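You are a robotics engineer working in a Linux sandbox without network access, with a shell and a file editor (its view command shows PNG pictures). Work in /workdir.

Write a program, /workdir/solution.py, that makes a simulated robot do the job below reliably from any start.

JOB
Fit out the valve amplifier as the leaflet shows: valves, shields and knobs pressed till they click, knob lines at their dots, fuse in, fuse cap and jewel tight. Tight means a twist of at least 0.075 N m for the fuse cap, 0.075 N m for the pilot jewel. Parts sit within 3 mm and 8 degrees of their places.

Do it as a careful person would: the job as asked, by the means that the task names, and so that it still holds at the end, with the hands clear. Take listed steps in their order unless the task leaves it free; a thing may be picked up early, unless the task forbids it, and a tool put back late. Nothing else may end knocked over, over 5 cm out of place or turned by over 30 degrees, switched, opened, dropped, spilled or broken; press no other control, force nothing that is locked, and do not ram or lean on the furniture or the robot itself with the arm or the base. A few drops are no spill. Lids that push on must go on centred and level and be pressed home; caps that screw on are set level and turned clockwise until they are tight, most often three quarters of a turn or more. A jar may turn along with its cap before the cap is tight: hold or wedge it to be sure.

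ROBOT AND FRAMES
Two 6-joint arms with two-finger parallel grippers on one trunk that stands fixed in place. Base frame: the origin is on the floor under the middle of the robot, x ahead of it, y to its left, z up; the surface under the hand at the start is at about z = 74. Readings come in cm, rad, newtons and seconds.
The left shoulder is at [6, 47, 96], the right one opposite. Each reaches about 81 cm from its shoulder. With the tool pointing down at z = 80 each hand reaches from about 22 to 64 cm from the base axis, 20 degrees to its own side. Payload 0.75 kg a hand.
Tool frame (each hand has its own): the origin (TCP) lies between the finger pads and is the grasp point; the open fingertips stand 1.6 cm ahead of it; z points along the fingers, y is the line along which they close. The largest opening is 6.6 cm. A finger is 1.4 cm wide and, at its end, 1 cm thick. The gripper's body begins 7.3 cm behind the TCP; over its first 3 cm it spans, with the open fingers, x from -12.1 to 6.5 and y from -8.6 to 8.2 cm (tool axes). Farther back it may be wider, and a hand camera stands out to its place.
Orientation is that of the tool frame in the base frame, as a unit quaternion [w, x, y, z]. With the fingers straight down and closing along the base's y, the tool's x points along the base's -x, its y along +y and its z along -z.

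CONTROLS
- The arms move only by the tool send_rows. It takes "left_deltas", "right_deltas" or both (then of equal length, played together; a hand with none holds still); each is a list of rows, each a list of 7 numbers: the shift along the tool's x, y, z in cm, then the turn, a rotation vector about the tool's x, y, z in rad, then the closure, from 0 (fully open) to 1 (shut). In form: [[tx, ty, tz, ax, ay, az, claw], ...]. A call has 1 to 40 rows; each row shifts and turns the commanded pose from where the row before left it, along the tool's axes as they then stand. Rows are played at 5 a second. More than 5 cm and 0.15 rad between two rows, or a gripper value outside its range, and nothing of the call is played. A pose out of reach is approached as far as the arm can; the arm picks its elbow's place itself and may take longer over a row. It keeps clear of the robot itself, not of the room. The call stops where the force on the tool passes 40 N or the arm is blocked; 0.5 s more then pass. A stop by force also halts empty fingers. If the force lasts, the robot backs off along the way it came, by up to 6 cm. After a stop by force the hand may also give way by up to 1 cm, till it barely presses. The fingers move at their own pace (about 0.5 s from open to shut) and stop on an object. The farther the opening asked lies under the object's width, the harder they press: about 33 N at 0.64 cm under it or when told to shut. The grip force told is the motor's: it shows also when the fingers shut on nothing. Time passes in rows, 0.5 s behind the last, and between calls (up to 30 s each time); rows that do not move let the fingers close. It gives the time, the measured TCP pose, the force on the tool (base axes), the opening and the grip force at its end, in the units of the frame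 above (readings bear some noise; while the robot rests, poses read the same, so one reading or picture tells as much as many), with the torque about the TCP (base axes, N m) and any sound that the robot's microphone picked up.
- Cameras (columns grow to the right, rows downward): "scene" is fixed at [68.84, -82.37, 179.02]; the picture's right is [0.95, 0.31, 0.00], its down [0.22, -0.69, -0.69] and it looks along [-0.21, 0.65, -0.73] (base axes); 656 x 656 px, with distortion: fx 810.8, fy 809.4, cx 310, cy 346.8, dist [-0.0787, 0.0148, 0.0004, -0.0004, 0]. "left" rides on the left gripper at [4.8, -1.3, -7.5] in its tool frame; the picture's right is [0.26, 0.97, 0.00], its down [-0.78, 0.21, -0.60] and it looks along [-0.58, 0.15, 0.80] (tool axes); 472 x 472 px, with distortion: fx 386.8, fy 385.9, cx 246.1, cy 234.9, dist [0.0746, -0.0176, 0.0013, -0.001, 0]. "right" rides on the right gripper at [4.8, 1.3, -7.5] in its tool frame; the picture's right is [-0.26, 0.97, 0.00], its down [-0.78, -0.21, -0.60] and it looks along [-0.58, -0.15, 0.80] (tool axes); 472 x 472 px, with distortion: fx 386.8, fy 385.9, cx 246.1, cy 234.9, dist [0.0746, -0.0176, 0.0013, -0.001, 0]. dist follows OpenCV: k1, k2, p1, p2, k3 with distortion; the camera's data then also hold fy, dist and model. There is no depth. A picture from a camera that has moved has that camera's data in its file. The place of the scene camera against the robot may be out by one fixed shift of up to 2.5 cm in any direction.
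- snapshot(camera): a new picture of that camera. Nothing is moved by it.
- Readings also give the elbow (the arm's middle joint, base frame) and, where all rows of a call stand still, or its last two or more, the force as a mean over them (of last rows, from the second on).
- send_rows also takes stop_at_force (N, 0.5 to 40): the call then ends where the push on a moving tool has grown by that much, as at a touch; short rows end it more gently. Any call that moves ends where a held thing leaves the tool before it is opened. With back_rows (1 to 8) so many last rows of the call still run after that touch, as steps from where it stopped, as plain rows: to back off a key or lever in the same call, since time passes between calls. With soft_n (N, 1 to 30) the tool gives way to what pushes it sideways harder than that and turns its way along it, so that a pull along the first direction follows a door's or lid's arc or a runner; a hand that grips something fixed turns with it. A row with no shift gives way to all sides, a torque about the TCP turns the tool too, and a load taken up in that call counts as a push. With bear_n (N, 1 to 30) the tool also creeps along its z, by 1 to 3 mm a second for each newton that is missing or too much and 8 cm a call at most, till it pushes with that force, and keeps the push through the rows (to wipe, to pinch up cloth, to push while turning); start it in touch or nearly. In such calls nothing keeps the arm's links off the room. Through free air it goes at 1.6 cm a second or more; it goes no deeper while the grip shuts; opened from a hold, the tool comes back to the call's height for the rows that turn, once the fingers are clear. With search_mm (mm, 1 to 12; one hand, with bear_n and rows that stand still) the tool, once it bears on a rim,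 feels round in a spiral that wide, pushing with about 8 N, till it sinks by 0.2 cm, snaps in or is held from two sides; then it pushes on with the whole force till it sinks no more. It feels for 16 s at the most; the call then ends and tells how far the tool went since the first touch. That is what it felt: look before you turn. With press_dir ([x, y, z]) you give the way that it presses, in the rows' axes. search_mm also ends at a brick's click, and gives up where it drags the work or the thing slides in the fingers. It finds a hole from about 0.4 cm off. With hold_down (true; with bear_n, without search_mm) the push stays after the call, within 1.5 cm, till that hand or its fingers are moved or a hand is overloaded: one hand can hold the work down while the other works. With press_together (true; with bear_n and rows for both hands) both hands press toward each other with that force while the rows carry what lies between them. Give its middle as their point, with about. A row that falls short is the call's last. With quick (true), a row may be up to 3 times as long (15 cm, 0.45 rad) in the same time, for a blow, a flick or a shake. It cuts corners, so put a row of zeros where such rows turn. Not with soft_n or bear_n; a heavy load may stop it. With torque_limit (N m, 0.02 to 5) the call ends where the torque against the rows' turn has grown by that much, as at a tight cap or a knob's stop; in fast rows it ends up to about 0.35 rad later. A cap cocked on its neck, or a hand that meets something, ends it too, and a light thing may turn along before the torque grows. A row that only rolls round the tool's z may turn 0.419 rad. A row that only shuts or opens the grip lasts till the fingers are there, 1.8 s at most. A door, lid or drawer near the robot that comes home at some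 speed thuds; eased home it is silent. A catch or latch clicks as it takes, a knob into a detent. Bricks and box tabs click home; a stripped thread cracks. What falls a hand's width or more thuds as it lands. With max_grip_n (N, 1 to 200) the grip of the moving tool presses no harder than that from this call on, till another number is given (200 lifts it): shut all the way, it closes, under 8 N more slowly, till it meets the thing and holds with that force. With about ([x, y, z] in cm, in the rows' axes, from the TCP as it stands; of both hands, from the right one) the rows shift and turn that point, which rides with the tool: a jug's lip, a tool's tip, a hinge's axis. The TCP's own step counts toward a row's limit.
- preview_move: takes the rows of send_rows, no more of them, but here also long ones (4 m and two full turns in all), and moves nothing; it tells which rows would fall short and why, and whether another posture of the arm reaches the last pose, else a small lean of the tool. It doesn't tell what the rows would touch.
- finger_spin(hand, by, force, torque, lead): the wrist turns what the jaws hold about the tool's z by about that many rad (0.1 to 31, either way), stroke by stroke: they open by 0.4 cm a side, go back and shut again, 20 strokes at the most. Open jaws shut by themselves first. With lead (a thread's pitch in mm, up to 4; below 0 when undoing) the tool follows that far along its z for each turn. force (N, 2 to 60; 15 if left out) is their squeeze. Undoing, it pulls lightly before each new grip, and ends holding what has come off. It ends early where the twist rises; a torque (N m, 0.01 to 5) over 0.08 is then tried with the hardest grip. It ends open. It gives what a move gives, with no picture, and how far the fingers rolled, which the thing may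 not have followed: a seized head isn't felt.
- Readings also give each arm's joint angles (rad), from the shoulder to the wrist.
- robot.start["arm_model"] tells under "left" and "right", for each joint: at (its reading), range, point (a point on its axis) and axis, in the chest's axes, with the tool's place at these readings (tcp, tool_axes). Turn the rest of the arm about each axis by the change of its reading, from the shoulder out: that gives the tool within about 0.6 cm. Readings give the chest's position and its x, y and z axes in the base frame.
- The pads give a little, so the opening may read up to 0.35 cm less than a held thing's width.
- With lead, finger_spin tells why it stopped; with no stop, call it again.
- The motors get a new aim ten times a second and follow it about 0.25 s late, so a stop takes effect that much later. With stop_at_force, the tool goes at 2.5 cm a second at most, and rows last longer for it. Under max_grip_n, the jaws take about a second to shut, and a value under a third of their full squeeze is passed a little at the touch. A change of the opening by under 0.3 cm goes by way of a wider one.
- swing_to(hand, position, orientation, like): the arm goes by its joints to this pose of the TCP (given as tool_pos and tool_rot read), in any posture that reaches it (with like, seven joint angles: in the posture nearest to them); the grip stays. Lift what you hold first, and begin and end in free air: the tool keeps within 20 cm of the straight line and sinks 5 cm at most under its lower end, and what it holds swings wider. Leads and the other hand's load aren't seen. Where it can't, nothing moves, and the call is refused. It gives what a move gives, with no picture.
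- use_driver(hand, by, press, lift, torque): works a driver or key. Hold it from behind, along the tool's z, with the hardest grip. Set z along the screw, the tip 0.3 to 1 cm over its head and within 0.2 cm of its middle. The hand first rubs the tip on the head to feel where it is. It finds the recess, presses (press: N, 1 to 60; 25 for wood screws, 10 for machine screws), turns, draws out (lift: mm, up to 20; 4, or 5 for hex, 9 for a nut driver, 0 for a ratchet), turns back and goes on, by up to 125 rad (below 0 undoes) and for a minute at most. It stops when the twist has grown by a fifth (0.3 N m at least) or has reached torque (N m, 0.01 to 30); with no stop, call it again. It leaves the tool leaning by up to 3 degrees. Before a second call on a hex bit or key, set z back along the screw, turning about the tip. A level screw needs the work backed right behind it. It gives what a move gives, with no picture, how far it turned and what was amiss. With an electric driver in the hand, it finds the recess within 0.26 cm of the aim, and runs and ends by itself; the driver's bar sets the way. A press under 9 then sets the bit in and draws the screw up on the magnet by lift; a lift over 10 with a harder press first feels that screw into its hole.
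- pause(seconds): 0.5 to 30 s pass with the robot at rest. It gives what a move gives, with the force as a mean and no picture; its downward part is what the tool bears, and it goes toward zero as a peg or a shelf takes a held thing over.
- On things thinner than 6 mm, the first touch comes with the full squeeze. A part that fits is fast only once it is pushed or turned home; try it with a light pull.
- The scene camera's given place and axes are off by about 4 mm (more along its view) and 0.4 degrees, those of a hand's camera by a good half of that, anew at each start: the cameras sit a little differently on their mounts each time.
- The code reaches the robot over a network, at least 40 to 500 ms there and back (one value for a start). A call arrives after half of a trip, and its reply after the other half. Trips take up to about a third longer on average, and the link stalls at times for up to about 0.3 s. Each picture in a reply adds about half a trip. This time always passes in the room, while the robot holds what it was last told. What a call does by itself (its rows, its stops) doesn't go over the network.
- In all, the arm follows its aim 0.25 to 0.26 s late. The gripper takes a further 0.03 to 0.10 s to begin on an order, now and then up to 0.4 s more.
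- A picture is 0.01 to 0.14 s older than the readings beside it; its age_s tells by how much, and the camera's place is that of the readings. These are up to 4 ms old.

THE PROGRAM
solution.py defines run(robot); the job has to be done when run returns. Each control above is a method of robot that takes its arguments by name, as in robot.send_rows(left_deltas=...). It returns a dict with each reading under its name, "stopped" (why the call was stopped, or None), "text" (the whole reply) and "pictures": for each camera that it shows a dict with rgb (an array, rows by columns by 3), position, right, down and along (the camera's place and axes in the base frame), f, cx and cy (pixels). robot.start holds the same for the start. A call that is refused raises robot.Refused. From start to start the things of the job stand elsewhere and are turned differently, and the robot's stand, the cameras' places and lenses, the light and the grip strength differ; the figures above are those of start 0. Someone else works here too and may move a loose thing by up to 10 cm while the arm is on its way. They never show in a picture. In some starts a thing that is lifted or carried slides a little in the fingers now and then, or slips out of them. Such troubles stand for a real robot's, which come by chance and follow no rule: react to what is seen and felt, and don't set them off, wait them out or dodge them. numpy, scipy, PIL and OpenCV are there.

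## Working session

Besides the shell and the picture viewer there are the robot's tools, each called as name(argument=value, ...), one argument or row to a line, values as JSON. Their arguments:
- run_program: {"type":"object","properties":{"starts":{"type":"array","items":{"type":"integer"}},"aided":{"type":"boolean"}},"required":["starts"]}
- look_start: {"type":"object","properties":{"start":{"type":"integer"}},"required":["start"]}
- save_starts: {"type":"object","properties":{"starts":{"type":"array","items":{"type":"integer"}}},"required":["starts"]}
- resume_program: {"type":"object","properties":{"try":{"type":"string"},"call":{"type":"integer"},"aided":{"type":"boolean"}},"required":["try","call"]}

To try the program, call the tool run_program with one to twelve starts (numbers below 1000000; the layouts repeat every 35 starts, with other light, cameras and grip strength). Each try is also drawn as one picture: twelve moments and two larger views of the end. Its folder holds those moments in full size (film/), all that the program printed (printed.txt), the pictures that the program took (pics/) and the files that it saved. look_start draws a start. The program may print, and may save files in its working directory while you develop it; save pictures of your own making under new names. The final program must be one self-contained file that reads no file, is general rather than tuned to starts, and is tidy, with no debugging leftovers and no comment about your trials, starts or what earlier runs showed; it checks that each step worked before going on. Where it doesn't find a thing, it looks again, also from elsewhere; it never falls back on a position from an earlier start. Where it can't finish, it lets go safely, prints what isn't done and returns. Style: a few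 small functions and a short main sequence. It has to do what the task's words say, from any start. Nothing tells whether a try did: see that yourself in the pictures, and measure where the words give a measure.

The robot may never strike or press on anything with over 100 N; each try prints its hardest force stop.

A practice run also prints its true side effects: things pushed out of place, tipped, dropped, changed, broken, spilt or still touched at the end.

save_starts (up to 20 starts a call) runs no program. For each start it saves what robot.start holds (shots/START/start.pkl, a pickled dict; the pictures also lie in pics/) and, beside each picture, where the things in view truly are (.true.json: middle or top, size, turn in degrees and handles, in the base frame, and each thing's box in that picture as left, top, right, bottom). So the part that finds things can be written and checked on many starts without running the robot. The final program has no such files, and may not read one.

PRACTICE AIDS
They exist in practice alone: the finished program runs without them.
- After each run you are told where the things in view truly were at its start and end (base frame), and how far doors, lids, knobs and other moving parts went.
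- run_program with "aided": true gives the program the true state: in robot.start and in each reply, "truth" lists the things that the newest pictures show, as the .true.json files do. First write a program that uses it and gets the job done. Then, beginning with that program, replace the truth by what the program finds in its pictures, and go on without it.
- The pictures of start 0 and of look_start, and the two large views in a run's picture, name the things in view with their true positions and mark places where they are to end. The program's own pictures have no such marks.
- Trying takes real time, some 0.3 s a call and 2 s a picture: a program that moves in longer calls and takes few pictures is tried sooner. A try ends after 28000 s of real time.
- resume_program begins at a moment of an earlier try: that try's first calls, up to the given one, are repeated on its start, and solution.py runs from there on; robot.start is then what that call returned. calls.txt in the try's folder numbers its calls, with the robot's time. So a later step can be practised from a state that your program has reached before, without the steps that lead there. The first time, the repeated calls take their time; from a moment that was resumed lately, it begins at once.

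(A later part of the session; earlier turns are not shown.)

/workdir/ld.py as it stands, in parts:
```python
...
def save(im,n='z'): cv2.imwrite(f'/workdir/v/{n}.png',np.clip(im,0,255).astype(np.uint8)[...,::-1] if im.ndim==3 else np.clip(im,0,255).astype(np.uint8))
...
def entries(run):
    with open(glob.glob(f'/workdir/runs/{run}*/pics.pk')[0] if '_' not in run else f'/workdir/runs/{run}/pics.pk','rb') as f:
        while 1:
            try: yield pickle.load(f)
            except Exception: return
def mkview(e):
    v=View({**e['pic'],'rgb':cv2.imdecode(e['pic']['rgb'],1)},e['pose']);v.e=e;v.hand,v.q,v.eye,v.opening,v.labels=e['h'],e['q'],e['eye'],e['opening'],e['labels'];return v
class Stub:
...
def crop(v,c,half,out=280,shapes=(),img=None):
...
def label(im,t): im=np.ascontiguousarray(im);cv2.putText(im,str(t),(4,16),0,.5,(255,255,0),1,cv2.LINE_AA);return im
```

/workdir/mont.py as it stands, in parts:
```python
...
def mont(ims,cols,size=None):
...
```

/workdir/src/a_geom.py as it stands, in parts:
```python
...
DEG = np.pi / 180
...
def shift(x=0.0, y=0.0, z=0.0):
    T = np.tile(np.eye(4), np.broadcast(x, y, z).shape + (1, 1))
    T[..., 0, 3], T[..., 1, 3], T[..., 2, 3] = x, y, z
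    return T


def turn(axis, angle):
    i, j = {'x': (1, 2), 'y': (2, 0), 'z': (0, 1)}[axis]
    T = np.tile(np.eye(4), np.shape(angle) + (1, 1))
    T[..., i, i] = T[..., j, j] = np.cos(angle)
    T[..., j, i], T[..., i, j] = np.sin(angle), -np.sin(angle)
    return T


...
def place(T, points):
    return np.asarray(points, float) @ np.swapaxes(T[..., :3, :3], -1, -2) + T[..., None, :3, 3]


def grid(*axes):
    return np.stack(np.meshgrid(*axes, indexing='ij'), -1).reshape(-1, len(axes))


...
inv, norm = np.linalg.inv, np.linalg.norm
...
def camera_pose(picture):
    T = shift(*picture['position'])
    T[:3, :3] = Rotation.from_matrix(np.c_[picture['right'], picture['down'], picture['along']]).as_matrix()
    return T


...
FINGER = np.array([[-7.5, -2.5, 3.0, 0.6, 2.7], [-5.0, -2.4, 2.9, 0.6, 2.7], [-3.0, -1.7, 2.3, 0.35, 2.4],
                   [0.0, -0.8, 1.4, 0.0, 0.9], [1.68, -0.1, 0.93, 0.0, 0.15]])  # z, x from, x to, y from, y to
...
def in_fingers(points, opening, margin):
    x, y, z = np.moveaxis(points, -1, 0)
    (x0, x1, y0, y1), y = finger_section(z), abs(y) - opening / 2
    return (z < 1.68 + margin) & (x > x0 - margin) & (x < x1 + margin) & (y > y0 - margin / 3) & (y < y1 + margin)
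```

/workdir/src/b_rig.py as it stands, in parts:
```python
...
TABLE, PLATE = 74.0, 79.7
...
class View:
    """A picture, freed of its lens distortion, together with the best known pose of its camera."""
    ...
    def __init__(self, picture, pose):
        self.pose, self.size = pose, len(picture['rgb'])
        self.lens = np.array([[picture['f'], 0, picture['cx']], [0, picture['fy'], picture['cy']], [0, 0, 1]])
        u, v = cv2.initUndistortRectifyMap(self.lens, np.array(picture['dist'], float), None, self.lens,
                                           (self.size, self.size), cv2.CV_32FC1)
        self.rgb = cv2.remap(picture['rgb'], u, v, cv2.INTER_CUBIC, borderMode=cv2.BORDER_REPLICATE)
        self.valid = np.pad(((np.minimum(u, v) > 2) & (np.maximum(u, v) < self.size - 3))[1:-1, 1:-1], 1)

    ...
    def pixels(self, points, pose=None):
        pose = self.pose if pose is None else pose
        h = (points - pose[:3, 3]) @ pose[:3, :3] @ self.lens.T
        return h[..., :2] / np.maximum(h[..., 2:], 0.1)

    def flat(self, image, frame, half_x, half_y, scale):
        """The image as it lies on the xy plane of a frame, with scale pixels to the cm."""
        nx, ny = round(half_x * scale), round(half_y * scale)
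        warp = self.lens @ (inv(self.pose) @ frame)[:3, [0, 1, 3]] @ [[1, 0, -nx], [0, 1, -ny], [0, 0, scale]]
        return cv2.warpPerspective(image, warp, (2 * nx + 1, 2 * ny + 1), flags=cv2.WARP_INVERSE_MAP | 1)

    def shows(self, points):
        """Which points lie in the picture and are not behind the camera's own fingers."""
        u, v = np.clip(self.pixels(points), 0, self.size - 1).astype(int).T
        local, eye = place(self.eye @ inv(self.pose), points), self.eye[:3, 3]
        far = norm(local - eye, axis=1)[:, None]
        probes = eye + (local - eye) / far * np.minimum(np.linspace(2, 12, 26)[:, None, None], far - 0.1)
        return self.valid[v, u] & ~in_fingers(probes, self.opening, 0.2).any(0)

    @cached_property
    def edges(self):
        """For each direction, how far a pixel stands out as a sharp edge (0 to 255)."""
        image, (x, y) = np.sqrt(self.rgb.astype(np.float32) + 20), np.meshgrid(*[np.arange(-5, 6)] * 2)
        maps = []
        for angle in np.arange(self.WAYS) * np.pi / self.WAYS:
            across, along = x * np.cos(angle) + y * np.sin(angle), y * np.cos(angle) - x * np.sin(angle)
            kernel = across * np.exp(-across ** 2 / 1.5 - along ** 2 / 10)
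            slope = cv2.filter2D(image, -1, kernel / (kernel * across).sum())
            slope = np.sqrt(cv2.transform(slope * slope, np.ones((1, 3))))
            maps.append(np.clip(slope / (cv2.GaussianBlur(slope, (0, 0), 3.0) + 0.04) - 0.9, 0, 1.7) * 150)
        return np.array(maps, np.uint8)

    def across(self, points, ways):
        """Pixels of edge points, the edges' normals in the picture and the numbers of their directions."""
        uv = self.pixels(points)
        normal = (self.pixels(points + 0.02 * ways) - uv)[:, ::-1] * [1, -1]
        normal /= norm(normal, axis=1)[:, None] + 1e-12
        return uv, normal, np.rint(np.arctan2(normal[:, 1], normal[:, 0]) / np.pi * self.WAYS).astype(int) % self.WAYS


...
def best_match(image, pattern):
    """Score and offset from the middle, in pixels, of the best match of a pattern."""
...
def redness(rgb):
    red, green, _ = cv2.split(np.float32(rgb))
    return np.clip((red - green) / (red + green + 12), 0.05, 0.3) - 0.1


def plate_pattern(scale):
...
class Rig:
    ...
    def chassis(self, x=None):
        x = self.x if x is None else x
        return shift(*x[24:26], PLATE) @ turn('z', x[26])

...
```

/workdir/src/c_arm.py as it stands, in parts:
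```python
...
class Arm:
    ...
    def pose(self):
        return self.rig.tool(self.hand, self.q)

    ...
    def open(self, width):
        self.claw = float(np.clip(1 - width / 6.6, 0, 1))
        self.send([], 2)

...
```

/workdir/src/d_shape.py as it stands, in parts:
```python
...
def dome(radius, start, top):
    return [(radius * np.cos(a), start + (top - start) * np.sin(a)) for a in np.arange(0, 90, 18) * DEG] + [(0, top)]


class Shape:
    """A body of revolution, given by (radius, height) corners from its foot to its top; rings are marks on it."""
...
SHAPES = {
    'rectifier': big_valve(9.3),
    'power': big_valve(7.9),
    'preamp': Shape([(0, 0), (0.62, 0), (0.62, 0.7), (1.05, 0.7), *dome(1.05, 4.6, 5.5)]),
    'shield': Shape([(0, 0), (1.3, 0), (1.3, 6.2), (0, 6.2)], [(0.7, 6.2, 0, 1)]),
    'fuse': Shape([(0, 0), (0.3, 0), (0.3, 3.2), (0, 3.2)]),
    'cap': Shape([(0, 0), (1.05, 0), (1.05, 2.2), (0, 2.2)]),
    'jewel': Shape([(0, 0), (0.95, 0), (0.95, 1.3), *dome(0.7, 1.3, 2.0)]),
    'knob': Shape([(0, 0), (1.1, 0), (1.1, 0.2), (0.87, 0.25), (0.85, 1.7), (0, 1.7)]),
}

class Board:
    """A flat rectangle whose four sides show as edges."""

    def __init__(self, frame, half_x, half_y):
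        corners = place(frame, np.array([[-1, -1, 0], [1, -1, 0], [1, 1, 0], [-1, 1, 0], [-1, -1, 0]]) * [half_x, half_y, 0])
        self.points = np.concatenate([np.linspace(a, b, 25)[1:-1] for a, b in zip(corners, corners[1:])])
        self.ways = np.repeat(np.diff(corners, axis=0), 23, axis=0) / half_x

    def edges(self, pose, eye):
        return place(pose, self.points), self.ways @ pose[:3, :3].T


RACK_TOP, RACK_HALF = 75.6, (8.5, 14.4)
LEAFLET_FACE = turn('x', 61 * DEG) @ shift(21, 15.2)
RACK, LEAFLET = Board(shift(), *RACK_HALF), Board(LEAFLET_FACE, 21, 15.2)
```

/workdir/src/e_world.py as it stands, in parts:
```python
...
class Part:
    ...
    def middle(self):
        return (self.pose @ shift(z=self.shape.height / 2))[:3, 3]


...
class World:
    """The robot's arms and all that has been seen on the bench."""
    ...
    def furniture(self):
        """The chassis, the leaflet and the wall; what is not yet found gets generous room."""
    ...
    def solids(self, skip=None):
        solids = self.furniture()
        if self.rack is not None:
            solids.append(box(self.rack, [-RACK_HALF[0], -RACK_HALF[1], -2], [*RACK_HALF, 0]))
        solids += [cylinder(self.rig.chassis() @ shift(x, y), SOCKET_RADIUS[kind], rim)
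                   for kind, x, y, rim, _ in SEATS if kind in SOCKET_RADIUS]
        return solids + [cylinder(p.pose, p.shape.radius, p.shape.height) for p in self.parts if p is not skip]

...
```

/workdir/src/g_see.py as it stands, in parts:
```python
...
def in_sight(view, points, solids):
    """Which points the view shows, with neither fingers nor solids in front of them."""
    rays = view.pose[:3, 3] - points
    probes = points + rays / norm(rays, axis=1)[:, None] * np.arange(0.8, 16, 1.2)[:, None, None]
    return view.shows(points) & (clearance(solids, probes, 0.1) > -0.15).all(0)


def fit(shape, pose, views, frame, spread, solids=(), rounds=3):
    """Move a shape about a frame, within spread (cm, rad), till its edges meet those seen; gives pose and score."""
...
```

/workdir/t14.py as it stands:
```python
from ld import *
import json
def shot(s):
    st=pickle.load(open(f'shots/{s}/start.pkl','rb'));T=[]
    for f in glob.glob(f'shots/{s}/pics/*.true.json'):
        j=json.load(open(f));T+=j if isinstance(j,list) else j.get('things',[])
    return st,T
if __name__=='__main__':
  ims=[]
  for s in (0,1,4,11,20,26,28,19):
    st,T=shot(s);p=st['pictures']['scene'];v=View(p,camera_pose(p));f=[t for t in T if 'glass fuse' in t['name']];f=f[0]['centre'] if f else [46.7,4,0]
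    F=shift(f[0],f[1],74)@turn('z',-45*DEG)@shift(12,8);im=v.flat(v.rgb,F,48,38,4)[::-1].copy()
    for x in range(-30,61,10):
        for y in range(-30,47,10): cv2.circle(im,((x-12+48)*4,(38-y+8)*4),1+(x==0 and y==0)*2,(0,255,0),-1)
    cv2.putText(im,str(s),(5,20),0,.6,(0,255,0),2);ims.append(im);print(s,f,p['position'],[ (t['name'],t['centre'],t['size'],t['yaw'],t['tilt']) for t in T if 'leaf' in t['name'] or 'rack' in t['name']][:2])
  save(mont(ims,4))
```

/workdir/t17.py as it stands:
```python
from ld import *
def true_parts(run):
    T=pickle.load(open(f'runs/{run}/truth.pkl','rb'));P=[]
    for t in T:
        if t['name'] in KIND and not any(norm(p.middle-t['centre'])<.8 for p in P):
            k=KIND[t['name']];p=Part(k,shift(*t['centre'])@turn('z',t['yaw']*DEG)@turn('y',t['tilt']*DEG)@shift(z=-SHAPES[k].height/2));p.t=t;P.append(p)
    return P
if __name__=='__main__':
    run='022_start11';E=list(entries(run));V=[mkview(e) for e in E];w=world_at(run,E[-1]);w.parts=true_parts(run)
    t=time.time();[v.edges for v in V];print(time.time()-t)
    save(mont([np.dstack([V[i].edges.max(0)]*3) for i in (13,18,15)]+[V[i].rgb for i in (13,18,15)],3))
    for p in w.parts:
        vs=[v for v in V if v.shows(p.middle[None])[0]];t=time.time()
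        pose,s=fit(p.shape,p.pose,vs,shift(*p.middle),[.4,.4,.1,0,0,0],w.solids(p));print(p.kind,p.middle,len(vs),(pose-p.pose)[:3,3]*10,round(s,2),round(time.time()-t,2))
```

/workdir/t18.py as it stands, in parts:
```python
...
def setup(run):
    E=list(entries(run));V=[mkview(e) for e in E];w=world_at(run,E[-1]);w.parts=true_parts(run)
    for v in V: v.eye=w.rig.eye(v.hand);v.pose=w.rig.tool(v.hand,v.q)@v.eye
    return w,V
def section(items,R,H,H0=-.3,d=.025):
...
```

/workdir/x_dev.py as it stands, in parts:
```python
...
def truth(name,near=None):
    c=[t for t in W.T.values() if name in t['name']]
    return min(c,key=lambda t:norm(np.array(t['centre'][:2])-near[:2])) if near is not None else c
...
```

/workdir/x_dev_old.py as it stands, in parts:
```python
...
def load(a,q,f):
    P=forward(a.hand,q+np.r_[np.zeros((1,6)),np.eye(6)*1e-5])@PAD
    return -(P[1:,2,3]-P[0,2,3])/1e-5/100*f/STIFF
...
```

```bash
cd /workdir && for s in 4 7 14 16 20 23 27 34; do grep -h chassis runs/023_start$s/log.txt; grep -c "\] pic" runs/023_start$s/log.txt; done; python - <<'E'
from t18 import *
ims=[]
for s,idx in ((20,(10,11,16,17)),(14,(10,14,15,19)),(34,(11,12,15,17))):
    E=list(entries(f'023_start{s}'))
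    for i in idx:
        v=mkview(E[min(i,len(E)-1)]);ims.append(label(cv2.resize(v.rgb,(400,400),interpolation=cv2.INTER_AREA),f'{s}:{i}{v.hand[0]}'))
save(mont(ims,4))
E
```

```text
[26 5s] chassis [ 62.49 -18.68] -50.93139401456527 [62.6, -18.5, 79.7] -51.0
25
[25 5s] chassis [ 59.19 -20.52] -44.448021279190634 [58.9, -20.7, 79.7] -44.0
25
[19 4s] chassis [ 58.41 -23.75] -48.14578313523094 [58.1, -23.1, 79.7] -48.0
22
[24 5s] chassis [ 58.63 -14.45] -49.51261954766069 [58.4, -14.1, 79.7] -49.0
25
[23 5s] chassis [ 59.95 -25.93] -44.32799482668926 [59.7, -26.3, 79.7] -45.0
24
[25 5s] chassis [57.32 -9.45] -39.84018029844833 [57.1, -9.4, 79.7] -40.0
25
[23 5s] chassis [ 57.94 -22.37] -44.03122315785787 [57.8, -21.7, 79.7] -43.0
24
[27 5s] chassis [57.9  -8.41] -46.21911076992582 [58.2, -9.3, 79.7] -47.0
25
```

View /workdir/v/z.png

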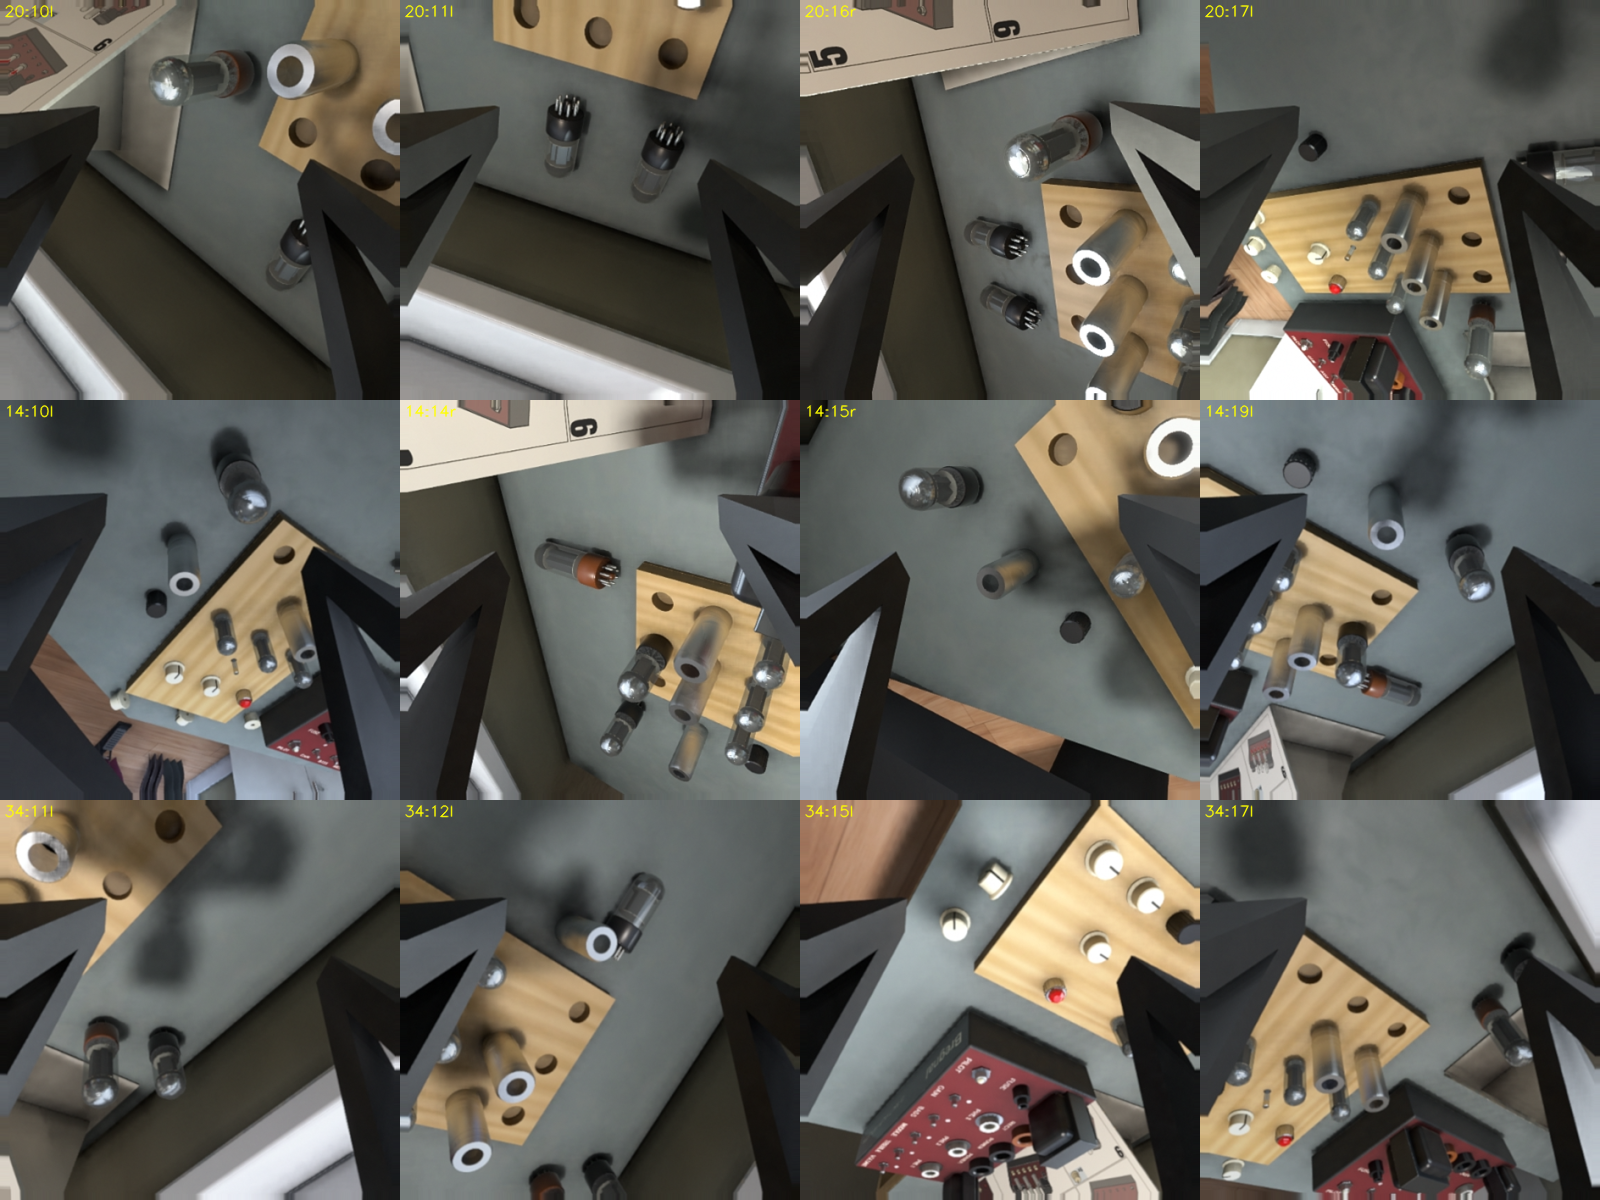

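```bash
cd /workdir && cat > t19.py <<'E'
from t18 import *
ims=[];I={}
for s in (4,7,14,16,20,23,27,34):
    run=f'023_start{s}';w,V=setup(run)
    T=pickle.load(open(f'runs/{run}/truth.pkl','rb'));ch=[t for t in T if 'chassis' in t['name']][0]
    G=w.rig.chassis()@inv(shift(*ch['centre'])@turn('z',ch['yaw']*DEG))
    for p in w.parts: p.pose=G@p.pose
    f=[p for p in w.parts if p.kind=='fuse'][0];F=shift(*f.middle[:2],75.6)@G[:,:]*0+shift(*f.middle[:2],75.6)@turn('z',-45*DEG)
    w.parts.append(Part('jewel',F@shift(5.65,-4.8)))
    print(s,[(t['name'],t['size']) for t in T if t['name'] in('fuse cap','pilot jewel','pointer knob')][:1],end=' ')
    for p in w.parts:
        if p.kind not in('knob','jewel','cap'): continue
        vs=[v for v in V if v.shows(p.middle[None])[0]];sol=w.solids(p)[1:2]+w.solids(p)[7:]
        p.pose,sc=fit(p.shape,p.pose,vs,shift(*p.middle),[.4,.4,.001,0,0,0],sol);print(p.kind,round(sc,2),end='; ')
        if p.pose[2,2]>.9: I.setdefault(p.kind,[]).append((p.pose,vs,p.shape,sol))
        if (abs(p.pose[2,2])<.5 or p.pose[2,2]<-.5 or p.kind=='jewel' and s<15) and vs:
            for v in sorted(vs,key=lambda v:norm(v.pose[:3,3]-p.middle))[:2]: ims.append(label(crop(v,p.middle,2,200),s))
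    print()
save(mont(ims[:24],8))
def pad(ims):
    H=max(len(i) for i in ims);return np.hstack([np.pad(i,((H-len(i),0),(0,6),(0,0))) for i in ims])
save(pad([label(section(I[k],1.4,SHAPES[k].height+.5),k) for k in I]),'y')
E
python t19.py && python -c "
import cv2,numpy as np
a=cv2.imread('v/z.png');b=cv2.imread('v/y.png');b=np.pad(b,((0,0),(0,a.shape[1]-b.shape[1]),(0,0)));cv2.imwrite('v/z.png',np.vstack([a,b]))"
```

```text
4 [('pointer knob', [2.2, 2.2, 1.7])] knob 0.28; knob 0.25; knob 0.25; knob 0.27; knob 0.27; cap 0.47; jewel 0.22; 
7 [('pointer knob', [2.2, 2.2, 1.7])] knob 0.33; knob 0.31; knob 0.34; knob 0.34; knob 0.29; jewel 0.32; 
14 [('pointer knob', [2.2, 2.2, 1.7])] knob 0.17; knob 0.18; knob 0.27; knob 0.27; knob 0.24; jewel 0.25; 
16 [('pointer knob', [2.2, 2.2, 1.7])] knob 0.32; knob 0.3; knob 0.3; knob 0.31; knob 0.29; jewel 0.23; 
20 [('pointer knob', [2.2, 2.2, 1.7])] knob 0.29; knob 0.32; knob 0.33; knob 0.33; knob 0.3; jewel 0.26; 
23 [('pointer knob', [2.2, 2.2, 1.7])] knob 0.15; knob 0.32; knob 0.28; knob 0.29; knob 0.28; cap 0.48; jewel 0.26; 
27 [('pointer knob', [2.2, 2.2, 1.7])] knob 0.19; knob 0.31; knob 0.29; knob 0.32; knob 0.28; jewel 0.3; 
34 [('pointer knob', [2.2, 2.2, 1.7])] knob 0.26; knob 0.21; knob 0.31; knob 0.25; knob 0.24; cap 0.55; jewel 0.3; 
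```

View /workdir/v/z.png

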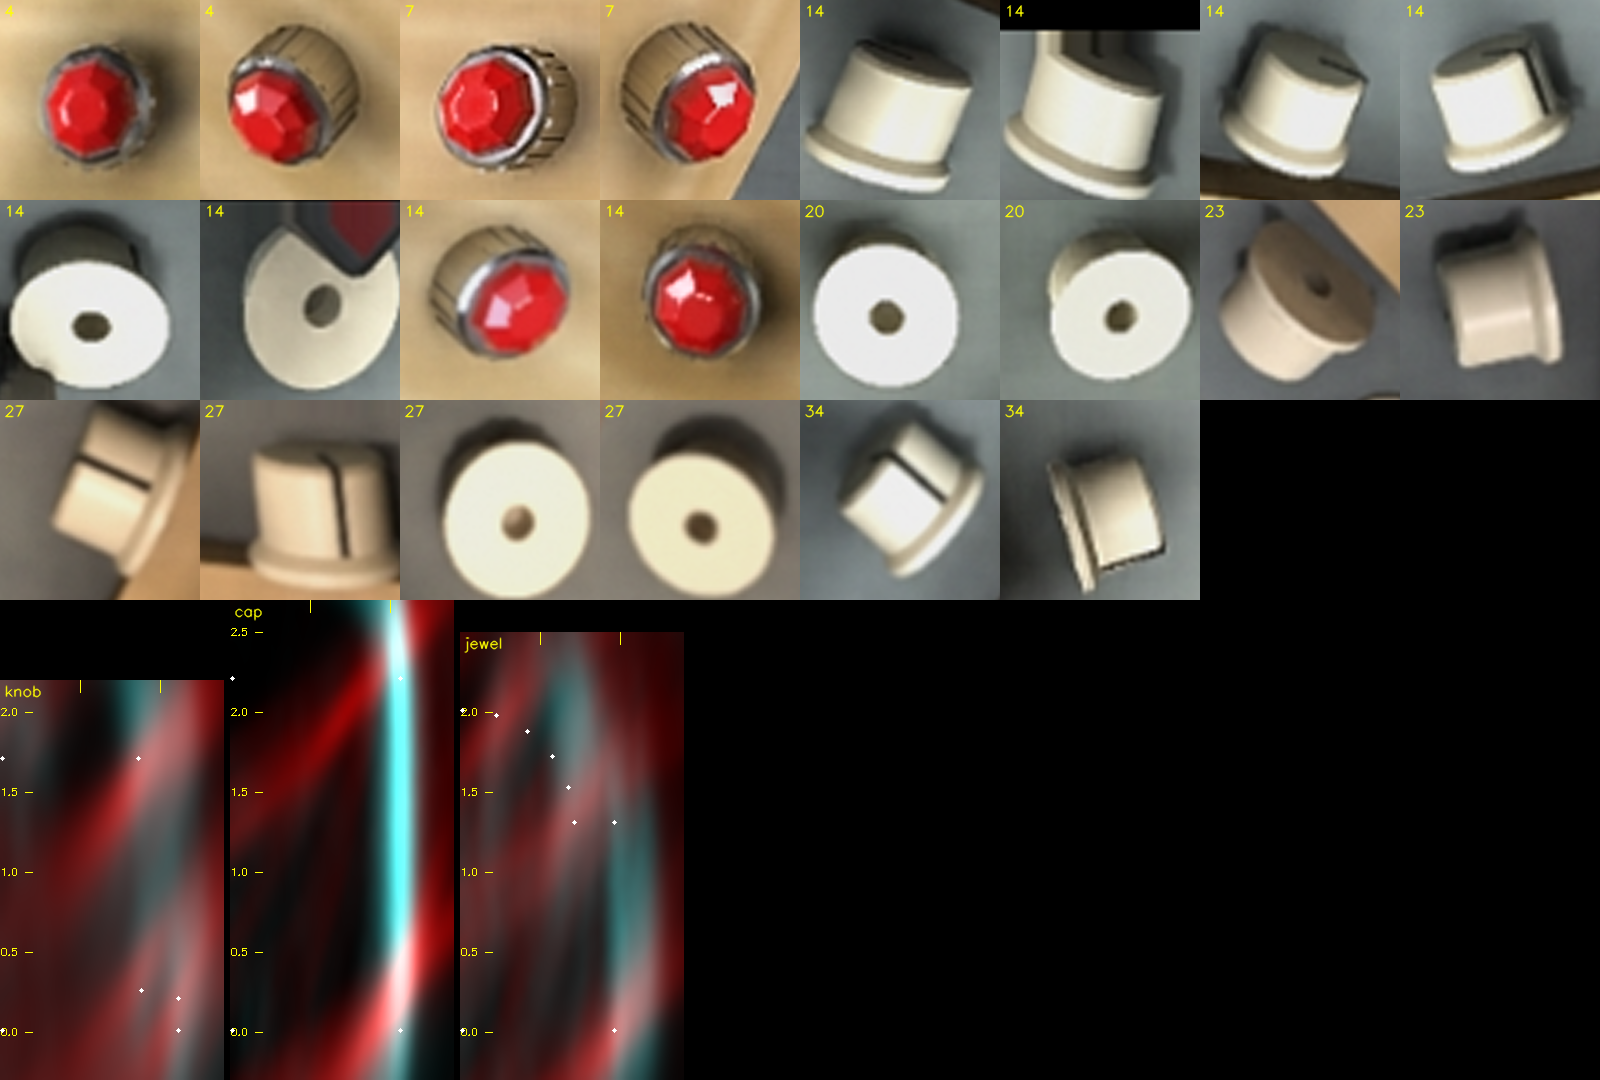

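```bash
cd /workdir && cat > t20.py <<'E'
from t18 import *
from scipy.optimize import minimize
I={}
for s in (7,14,20,27,34):
    run=f'023_start{s}';w,V=setup(run)
    T=pickle.load(open(f'runs/{run}/truth.pkl','rb'));ch=[t for t in T if 'chassis' in t['name']][0]
    G=w.rig.chassis()@inv(shift(*ch['centre'])@turn('z',ch['yaw']*DEG))
    for p in w.parts: p.pose=G@p.pose
    f=[p for p in w.parts if p.kind=='fuse'][0];F=shift(*f.middle[:2],75.6)@turn('z',-45*DEG)
    w.parts.append(Part('jewel',F@shift(5.65,-4.8)))
    for p in w.parts:
        if p.kind in('knob','jewel'):
            vs=[v for v in V if v.shows(p.middle[None])[0]];sol=w.solids(p)[1:2]+w.solids(p)[7:]
            vs=sorted([v for v in vs if in_sight(v,p.middle[None],sol)[0]],key=lambda v:norm(v.pose[:3,3]-p.middle))[:6]
            I.setdefault(p.kind,[]).append([p,vs,p.middle])
M={'knob':(lambda a:Shape([(0,0),(a[0],0),(a[0],a[1]),(a[2],a[1]),(a[3],a[4]),(0,a[4])],[(.3,0,0,-1)]),[1.3,.25,1.05,1.0,1.7]),
   'jewel':(lambda a:Shape([(0,0),(a[0],0),(a[0],a[1]),(a[2],a[1]),(a[3],a[4]),(a[5],a[6]),(0,a[6])]),[1.08,1.35,.82,.8,1.6,.4,2.1])}
def score(S,items):
    t=n=0
    for p,vs,_ in items:
        for v in vs:
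            P,W_=S.edges(p.pose,v.pose[:3,3]);uv,_,way=v.across(P,W_);t+=map_coordinates(v.edges,[way,uv[:,1],uv[:,0]],np.float32,order=1).mean()/255;n+=1
    return t/n
for k,(mk,a) in M.items():
    a=np.array(a)
    for it in range(3):
        S=mk(a)
        for p,vs,m in I[k]:
            p.pose,sc=fit(S,p.pose,vs,shift(*p.middle),[.3,.3,.03,.15*(abs(p.pose[2,2])<.5)*0,0,.15*(abs(p.pose[2,2])<.5)])
            if it==2: print(round(sc,2),((p.middle-m)*10).round(0),end=' ')
        for j in range(len(a)):
            c=a[j]+np.array([-.12,-.06,-.03,0,.03,.06,.12])*.6**it;a[j]=c[np.argmax([score(mk(np.r_[a[:j],x,a[j+1:]]),I[k]) for x in c])]
        print('\n',k,a,score(mk(a),I[k]))
E
time python t20.py
```

```text
 knob [1.27 0.28 0.99 1.   1.7 ] 0.37340122

 knob [1.29 0.3  0.97 1.02 1.7 ] 0.38152424
0.47 [-3. -2.  0.] 0.44 [-2. -3. -0.] 0.47 [-2. -2. -0.] 0.45 [-3. -2. -0.] 0.4 [-3. -1. -0.] 0.15 [-0.  7. -0.] 0.18 [-1.  3.  0.] 0.53 [0. 1. 1.] 0.3 [ 3.  3. -0.] 0.42 [2. 2. 0.] 0.49 [1. 2. 0.] 0.44 [1. 2. 0.] 0.57 [0. 2. 1.] 0.48 [1. 2. 0.] 0.41 [1. 1. 0.] 0.16 [-1. -2. -1.] 0.53 [-1. -2.  1.] 0.38 [-1. -1.  1.] 0.48 [-2. -2. -0.] 0.36 [-1. -1.  0.] 0.37 [ 0. -1.  0.] 0.18 [3. 1. 0.] 0.42 [ 1. -1.  1.] 0.41 [ 1. -1.  0.] 0.38 [ 1. -0.  0.] 
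 knob [1.29 0.3  0.97 1.02 1.7 ] 0.38335887

 jewel [1.05 1.38 0.7  0.77 1.63 0.37 2.13] 0.36526966

 jewel [1.03 1.38 0.72 0.77 1.63 0.37 2.11] 0.37794822
0.41 [-3. -1.  0.] 0.39 [1. 2. 0.] 0.36 [1. 1. 0.] 0.35 [-3.  0.  0.] 0.37 [1. 0. 1.] 
 jewel [1.04 1.38 0.72 0.77 1.62 0.39 2.12] 0.37857565
real	0m31.138s
user	0m37.659s
sys	0m0.652s
```

```bash
cd /workdir && python - <<'E'
import re
s=open('src/d_shape.py').read()
s=s.replace("""Shape([(0, 0), (0.95, 0), (0.95, 1.3), *dome(0.7, 1.3, 2.0)])""","""Shape([(0, 0), (1.04, 0), (1.04, 1.38), (0.76, 1.38), (0.76, 1.62), (0.39, 2.12), (0, 2.12)])""")
s=s.replace("""Shape([(0, 0), (1.1, 0), (1.1, 0.2), (0.87, 0.25), (0.85, 1.7), (0, 1.7)])""","""Shape([(0, 0), (1.3, 0), (1.3, 0.3), (1.0, 0.3), (1.0, 1.7), (0, 1.7)], [(0.3, 0, 0, -1)])""")
s=s[:s.index('class Board')]+'''RACK_TOP, RACK_HALF = 75.6, (8.5, 14.4)
LEAFLET_FACE, LEAFLET_HALF = turn('x', 61 * DEG) @ shift(21, 15.2), (21, 15.2)
'''
open('src/d_shape.py','w').write(s)
E
cat > src/h_find.py <<'E'


# ---------------------------------------------------------------- the survey of the bench

def fit_board(views, images, pose, face, half, spread):
    """Slide and turn a rectangle on the table till it holds what is bright in the images, and only that."""
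    rng, best = np.random.default_rng(0), np.zeros(3)
    along = np.linspace(-0.95, 0.95, 14)
    rim = np.r_[grid(along, [-1, 1], [0]), grid([-1, 1], along, [0])]
    for k in range(9):
        band = (abs(rim) == 1) * rim * max(0.25, 3 * 0.65 ** k)
        points = place(face, np.r_[rim * [*half, 0] - band, rim * [*half, 0] + band])
        tries = best + np.r_[np.zeros((1, 3)), rng.normal(size=(200, 3))] * spread * 0.62 ** k
        poses = pose @ shift(*tries.T[:2]) @ turn('z', tries[:, 2])
        score, spots = 0, place(poses, points)
        for view, image in zip(views, images):
            u, v = np.moveaxis(np.clip(view.pixels(spots), 0, view.size - 1).astype(int), -1, 0)
            inside, outside = np.split(np.where(view.free[v, u], image[v, u], np.nan), 2, axis=1)
            score = score + np.nansum(inside - outside, 1)
        best = tries[np.argsort(score)[-5:]].mean(0)
    return pose @ shift(*best[:2]) @ turn('z', best[2])


def find_furniture(world, views):
    chassis = world.rig.chassis()
    green, blue = (np.float32([view.rgb[..., i] for view in views]) for i in (1, 2))
    wood = np.clip((green - blue) / (green + blue + 40), 0.03, 0.16)
    world.rack = fit_board(views, wood, chassis @ shift(-26, -2, RACK_TOP - PLATE), shift(), RACK_HALF, [3, 3, 0.12])
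    world.leaflet = fit_board(views, np.sqrt(blue), chassis @ shift(-13, 14.7, TABLE - PLATE), LEAFLET_FACE,
                              LEAFLET_HALF, [4, 1, 0.04])
E
python - <<'E'
s=open('/workdir/src/b_rig.py').read()
s=s.replace('''    @cached_property
    def edges(self):''','''    @cached_property
    def free(self):
        """The pixels that show the room rather than the fingers."""
        cover = np.zeros((self.size, self.size), np.uint8)
        for side in (-1, 1):
            corners = [(x, side * (self.opening / 2 + y), z) for z, *xy in FINGER[1:] for x in xy[:2] for y in xy[2:]]
            cv2.fillConvexPoly(cover, cv2.convexHull(np.int32(self.pixels(np.array(corners), self.eye))), 1)
        return self.valid & (maximum_filter(cover, 11) == 0)

    @cached_property
    def edges(self):''')
open('/workdir/src/b_rig.py','w').write(s)
E
cat > t21.py <<'E'
from t18 import *
ims=[]
for run in sorted(glob.glob('runs/02[23]_*')):
    run=run[5:];w,V=setup(run);r0=w.rack;t=time.time();find_furniture(w,V);C=w.rig.chassis()
    f=lambda T:np.r_[T[:2,3],np.arctan2(T[1,0],T[0,0])/DEG]
    print(run,f(inv(r0)@w.rack),f(inv(C)@w.rack),f(inv(C)@w.leaflet),round(time.time()-t,1))
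    L=w.leaflet@LEAFLET_FACE;c=np.array([[-1,-1,0],[1,-1,0],[1,1,0],[-1,1,0],[-1,-1,0]])
    ln=lambda h:np.concatenate([np.linspace(a,b,60) for a,b in zip(c*[*h,0],c[1:]*[*h,0])])
    P=np.r_[place(L,ln(LEAFLET_HALF)),place(w.rack,ln(RACK_HALF))]
    for v in sorted(V,key=lambda v:-v.shows(np.r_[P[:30],P[200:240]]).sum())[:2]:
        im=v.rgb.copy();im[~v.free]//=2;im[~v.free,2]+=60
        for u in v.pixels(P)[v.shows(P)]: cv2.circle(im,(int(u[0]),int(u[1])),2,(0,255,0),-1)
        ims.append(label(cv2.resize(im,(300,300),interpolation=cv2.INTER_AREA),run[4:]))
save(mont(ims,5))
E
python t21.py
```

```text
022_start1 [ 0.23  0.76 -0.41] [-26.63   4.2    2.68] [-20.94  14.95   2.09] 1.1
022_start11 [-0.28 -0.57  0.17] [-26.29   4.35  -2.06] [-8.37 15.55  2.74] 1.0
023_start14 [ 0.82  0.31 -0.66] [-27.27   2.52   2.48] [-8.55 13.51  1.93] 1.1
023_start16 [ 0.57 -0.22 -0.29] [-26.4    4.64   4.26] [-5.69 16.12  3.32] 0.9
023_start20 [ -0.07 -12.26   0.55] [-25.63  -2.79  -0.12] [-12.91  13.64  -3.67] 0.8
023_start23 [0.16 0.18 0.  ] [-26.33   6.9   -5.13] [-16.08  15.14   3.04] 1.3
023_start27 [  0.44 -12.54  -0.76] [-26.22  -4.13  -1.69] [-9.86 15.03  2.07] 1.1
023_start34 [-0.83  0.21  0.74] [-27.63   2.82   1.98] [-9.85 13.57  3.55] 0.8
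023_start4 [0.03 0.03 0.05] [-27.8    4.45   6.  ] [-9.79 16.92 -0.3 ] 0.8
023_start7 [ -0.06 -12.74  -0.47] [-26.23  -1.56  -1.06] [-10.81  13.39  -3.  ] 1.1
```

View /workdir/v/z.png

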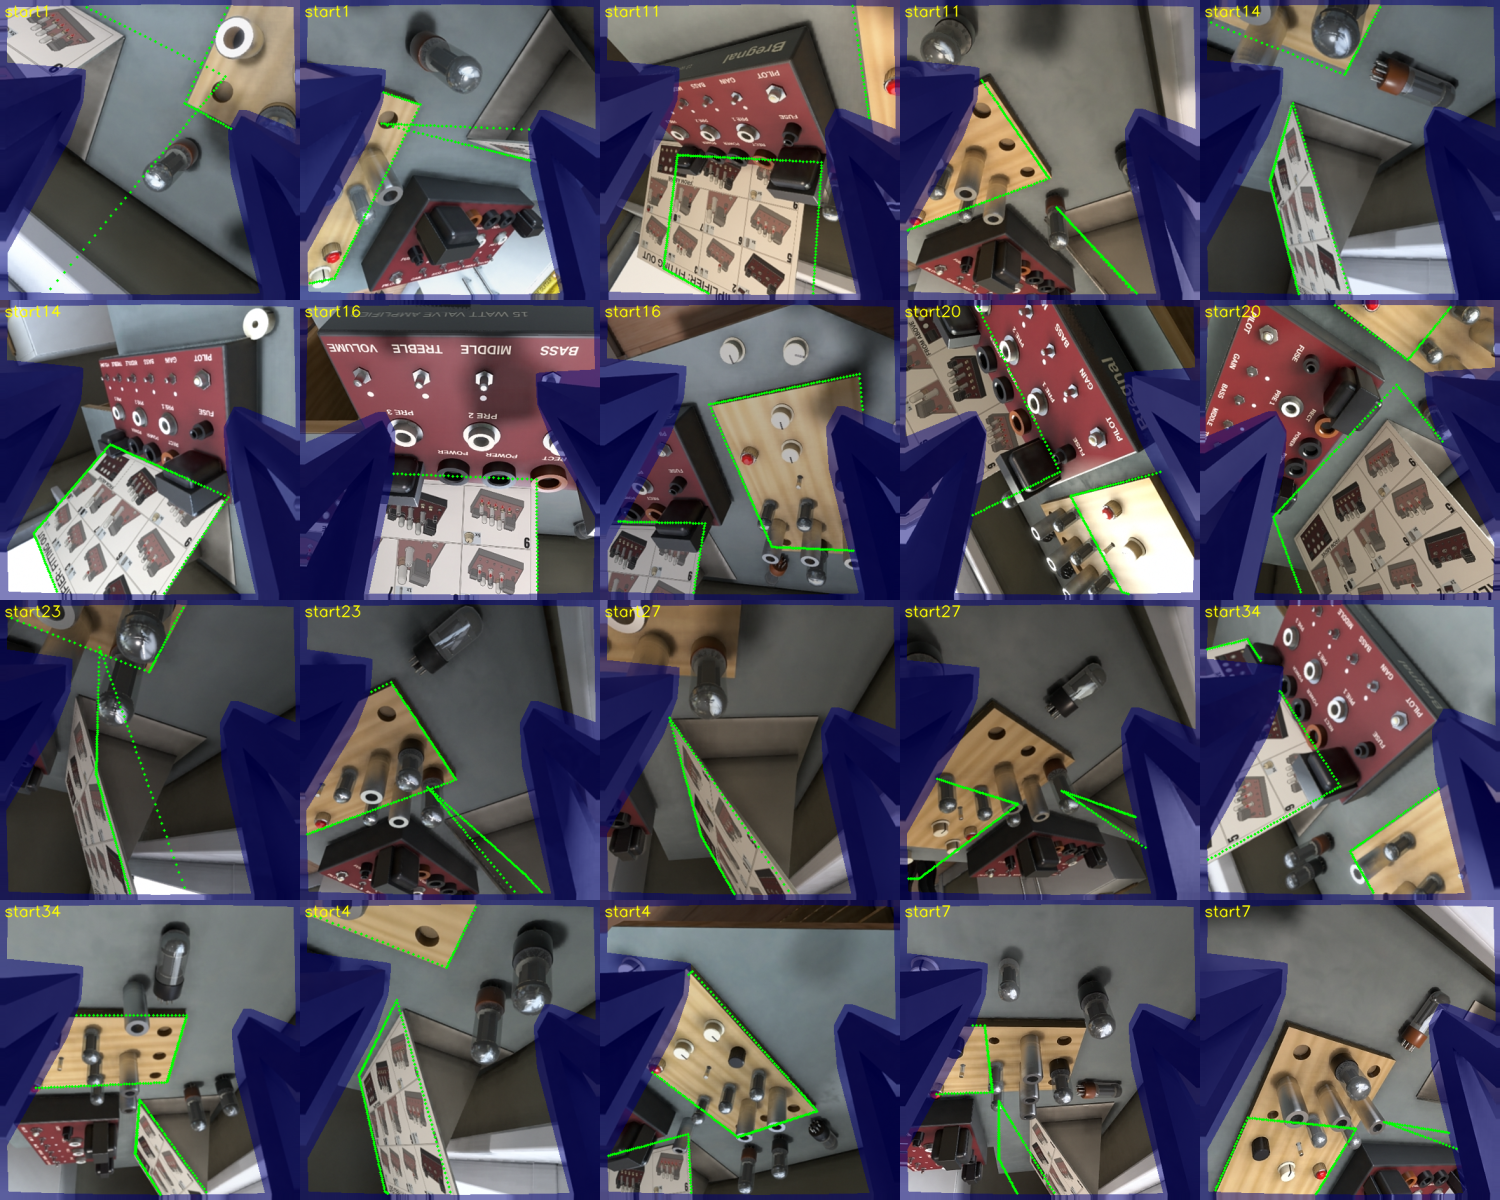

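```bash
cd /workdir && cat > src/h_find.py <<'E'


# ---------------------------------------------------------------- the survey of the bench

def fit_board(views, images, pose, face, half, spread, solids):
    """Slide and turn a rectangle on the table till it holds what is bright in the images, and only that."""
    rng, best = np.random.default_rng(0), np.zeros(3)
    along = np.linspace(-0.95, 0.95, 14)
    rim = np.r_[grid(along, [-1, 1], [0]), grid([-1, 1], along, [0])]
    for k in range(9):
        band = (abs(rim) == 1) * rim * max(0.25, 2.5 * 0.7 ** k)
        points = place(face, np.r_[rim * [*half, 0] - band, rim * [*half, 0] + band])
        tries = best + np.r_[np.zeros((1, 3)), rng.normal(size=(300, 3))] * spread * 0.65 ** k
        score, spots = 0, place(pose @ shift(*tries.T[:2]) @ turn('z', tries[:, 2]), points)
        for view, image in zip(views, images):
            u, v = np.moveaxis(np.clip(view.pixels(spots), 0, view.size - 1).astype(int), -1, 0)
            seen = view.free[v, u] & in_sight(view, spots[0], solids)
            inside, outside = np.split(np.where(seen, image[v, u], np.nan), 2, axis=1)
            score = score + np.nansum(inside - outside, 1)
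        best = tries[np.argsort(score)[-3:]].mean(0)
    return pose @ shift(*best[:2]) @ turn('z', best[2])


def scene_view(world, picture):
    """A picture of the scene camera, whose place is put right by where it sees the chassis."""
    view, chassis = View(picture, camera_pose(picture)), world.rig.chassis()
    offset = best_match(view.flat(redness(view.rgb), chassis, 22, 17, 4), plate_pattern(4))[1] / 4
    view.pose[:3, 3] -= chassis[:3, :2] @ offset
    return view


def wood(view):
    _, green, blue = cv2.split(np.float32(view.rgb))
    return np.clip((green - blue) / (green + blue + 40), 0.03, 0.16)


def find_furniture(world, scene):
    chassis, solids = world.rig.chassis(), world.furniture()[1:4]
    world.rack = fit_board([scene], [wood(scene)], chassis @ shift(-26, 6, RACK_TOP - PLATE), shift(), RACK_HALF,
                           [2, 4, 0.1], solids)
    world.leaflet = fit_board([scene], [np.sqrt(np.float32(scene.rgb[..., 2]))], chassis @ shift(-12, 14.7, TABLE - PLATE),
                              LEAFLET_FACE, LEAFLET_HALF, [4, 1, 0.04], solids)
E
python - <<'E'
s=open('/workdir/src/b_rig.py').read()
a=s.index('    def shows(self');b=s.index('    @cached_property\n    def free')
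s=s[:a]+'''    def shows(self, points):
        """Which points lie in the picture and are not behind the camera's own fingers."""
        u, v = np.clip(self.pixels(points), 0, self.size - 1).astype(int).T
        if self.eye is None:
            return self.valid[v, u]
        local, eye = place(self.eye @ inv(self.pose), points), self.eye[:3, 3]
        far = norm(local - eye, axis=1)[:, None]
        probes = eye + (local - eye) / far * np.minimum(np.linspace(2, 12, 26)[:, None, None], far - 0.1)
        return self.valid[v, u] & ~in_fingers(probes, self.opening, 0.2).any(0)

'''+s[b:]
s=s.replace("self.pose, self.size = pose, len(picture['rgb'])","self.pose, self.size, self.eye = pose, len(picture['rgb']), None")
s=s.replace("        for side in (-1, 1):\n            corners","        for side in () if self.eye is None else (-1, 1):\n            corners")
open('/workdir/src/b_rig.py','w').write(s)
E
cat > t21.py <<'E'
from t14 import *
ims=[]
for s in range(35):
    st,T=shot(s);S=Stub.__new__(Stub);S.start=st;w=World(S);ch=[t for t in T if 'chassis' in t['name']][0];w.rig.x[24:]=*ch['centre'][:2],ch['yaw']*DEG
    v=scene_view(w,st['pictures']['scene']);find_furniture(w,v);C=w.rig.chassis();f=[t for t in T if 'glass fuse' in t['name']];f=f[0]['centre'] if f else [46.7,4]
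    r0=shift(f[0],f[1],RACK_TOP)@turn('z',-45*DEG)@shift(0,2.4)
    f=lambda T:np.r_[T[:2,3],np.arctan2(T[1,0],T[0,0])/DEG].round(1)
    print(s,f(inv(r0)@w.rack),f(inv(C)@r0),f(inv(C)@w.leaflet),end='\n' if s%2 else '   ')
    L=w.leaflet@LEAFLET_FACE;c=np.array([[-1,-1,0],[1,-1,0],[1,1,0],[-1,1,0],[-1,-1,0]])
    ln=lambda h:np.concatenate([np.linspace(a,b,30) for a,b in zip(c*[*h,0],c[1:]*[*h,0])])
    P=np.r_[place(L,ln(LEAFLET_HALF)),place(w.rack,ln(RACK_HALF))];im=v.rgb.copy()
    for u in v.pixels(P)[v.shows(P)]: cv2.circle(im,(int(u[0]),int(u[1])),2,(0,255,0),-1)
    ims.append(label(cv2.resize(im[130:630,156:],(230,230),interpolation=cv2.INTER_AREA),s))
save(mont(ims,7))
E
python t21.py
```

```text
0 [ 0.4 -0.6  0.1] [-27.5   3.9   5. ] [-20.6  14.5  -3.6]   1 [ 0.6 -0.8 -0.2] [-26.5   3.5   3. ] [-7.7 13.7 -1.9]
2 [-1.8 -1.   0.2] [-25.5   4.4   1. ] [-8.5 13.5 -5.1]   3 [-0.8 -1.1 -0.2] [-27.6   5.8   1. ] [-12.8  11.8   2.3]
4 [ 0.1 -0.9 -0.4] [-27.7   4.2   6. ] [-7.4 15.5 -1.8]   5 [-1.1 -1.5  0.9] [-27.8   3.8   2. ] [-17.2  13.1   1.5]
6 [ 0.1 -1.   0.6] [-25.9   2.7   2. ] [-19.7  12.3  -0.1]   7 [ 0.5 -0.5 -0.4] [-25.9  11.7  -1. ] [-11.8  10.5  -0.3]
8 [ 1.4 -1.2  0.2] [-27.2   7.1  -1. ] [-8.2 13.6 -0.5]   9 [ 0.4 -0.8 -0.3] [-25.8   3.6   1. ] [-11.2  14.8   1.5]
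10 [-0.6 -1.1  0.2] [-27.3   3.4   8. ] [-9.2 14.   2.8]   11 [-1.   0.2 -0.4] [-26.2   4.5  -2. ] [-19.8  14.1  -3.8]
12 [-0.8 -0.7  0.9] [-25.3   6.2  -2. ] [-16.7  12.5  -1.2]   13 [ 0.5 -0.7  0.1] [-26.8   7.    0. ] [-5.2 15.2  1.6]
14 [ 0.1 -1.   0.4] [-27.4   2.    3. ] [-8.3 12.5 -1. ]   15 [ 0.9 -0.7 -0.1] [-25.8  10.6  -6. ] [-5.  15.  -3.1]
16 [-0.8 -0.5 -0.5] [-26.5   5.    4. ] [-8.1 13.   3.7]   17 [-0.5  0.2  0. ] [-25.3   6.2   0. ] [-16.3  15.9  -1.9]
18 [ 0.7 -1.   0.4] [-27.5   5.6   5. ] [-14.9  13.3   1.3]   19 [ 0.9 -1.  -2.4] [-26.4   7.2   4. ] [-20.6  13.4  -4.8]
20 [-2.1 -1.9 -0.5] [-25.6   9.6   0. ] [-11.7  13.4  -6.8]   21 [ 0.6 -0.7 -0.2] [-26.5  -2.7  10. ] [-7.5 11.2  1.8]
22 [-0.1 -1.   0.4] [-26.4   6.4   0. ] [-6.9 15.   0.9]   23 [ 0.6 -0.7 -0.7] [-26.3   6.8  -5. ] [-8.5 17.2  3.7]
24 [ 0.5 -0.7  0.3] [-26.7   3.   -5. ] [-6.3 15.3  4.2]   25 [ 0.5 -0.5 -0.4] [-25.8   3.9   0. ] [-9.2 13.2  2.4]
26 [ 0.7 -0.6 -0.8] [-27.1  -3.6  12. ] [-2.5 14.9  2.2]   27 [-0.8 -2.2  0.9] [-25.7   8.5  -2. ] [-12.7  11.7  -1.4]
28 [-0.7 -1.  -0.1] [-26.5   3.1   5. ] [-11.2  13.2  -4.5]   29 [-4.6 -1.6 -0.3] [-27.1   9.2  -1. ] [-15.   14.9  -2.1]
30 [ 0.4 -0.6 -0.2] [-27.4   3.3   1. ] [-11.7  12.2  -1.7]   31 [ 0.9 -0.9 -0. ] [-27.6   1.2  -1. ] [-11.   15.5   0.1]
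32 [ 0.7 -1.  -0.1] [-27.2   8.9   0. ] [-19.4  12.9  -6.1]   33 [-0.8 -0.7  0.3] [-27.4   7.3  -1. ] [-4.8 11.9  1.4]
34 [ 0.5 -0.8  0. ] [-27.6   2.6   2. ] [-10.2  11.9  -0.7]   
```

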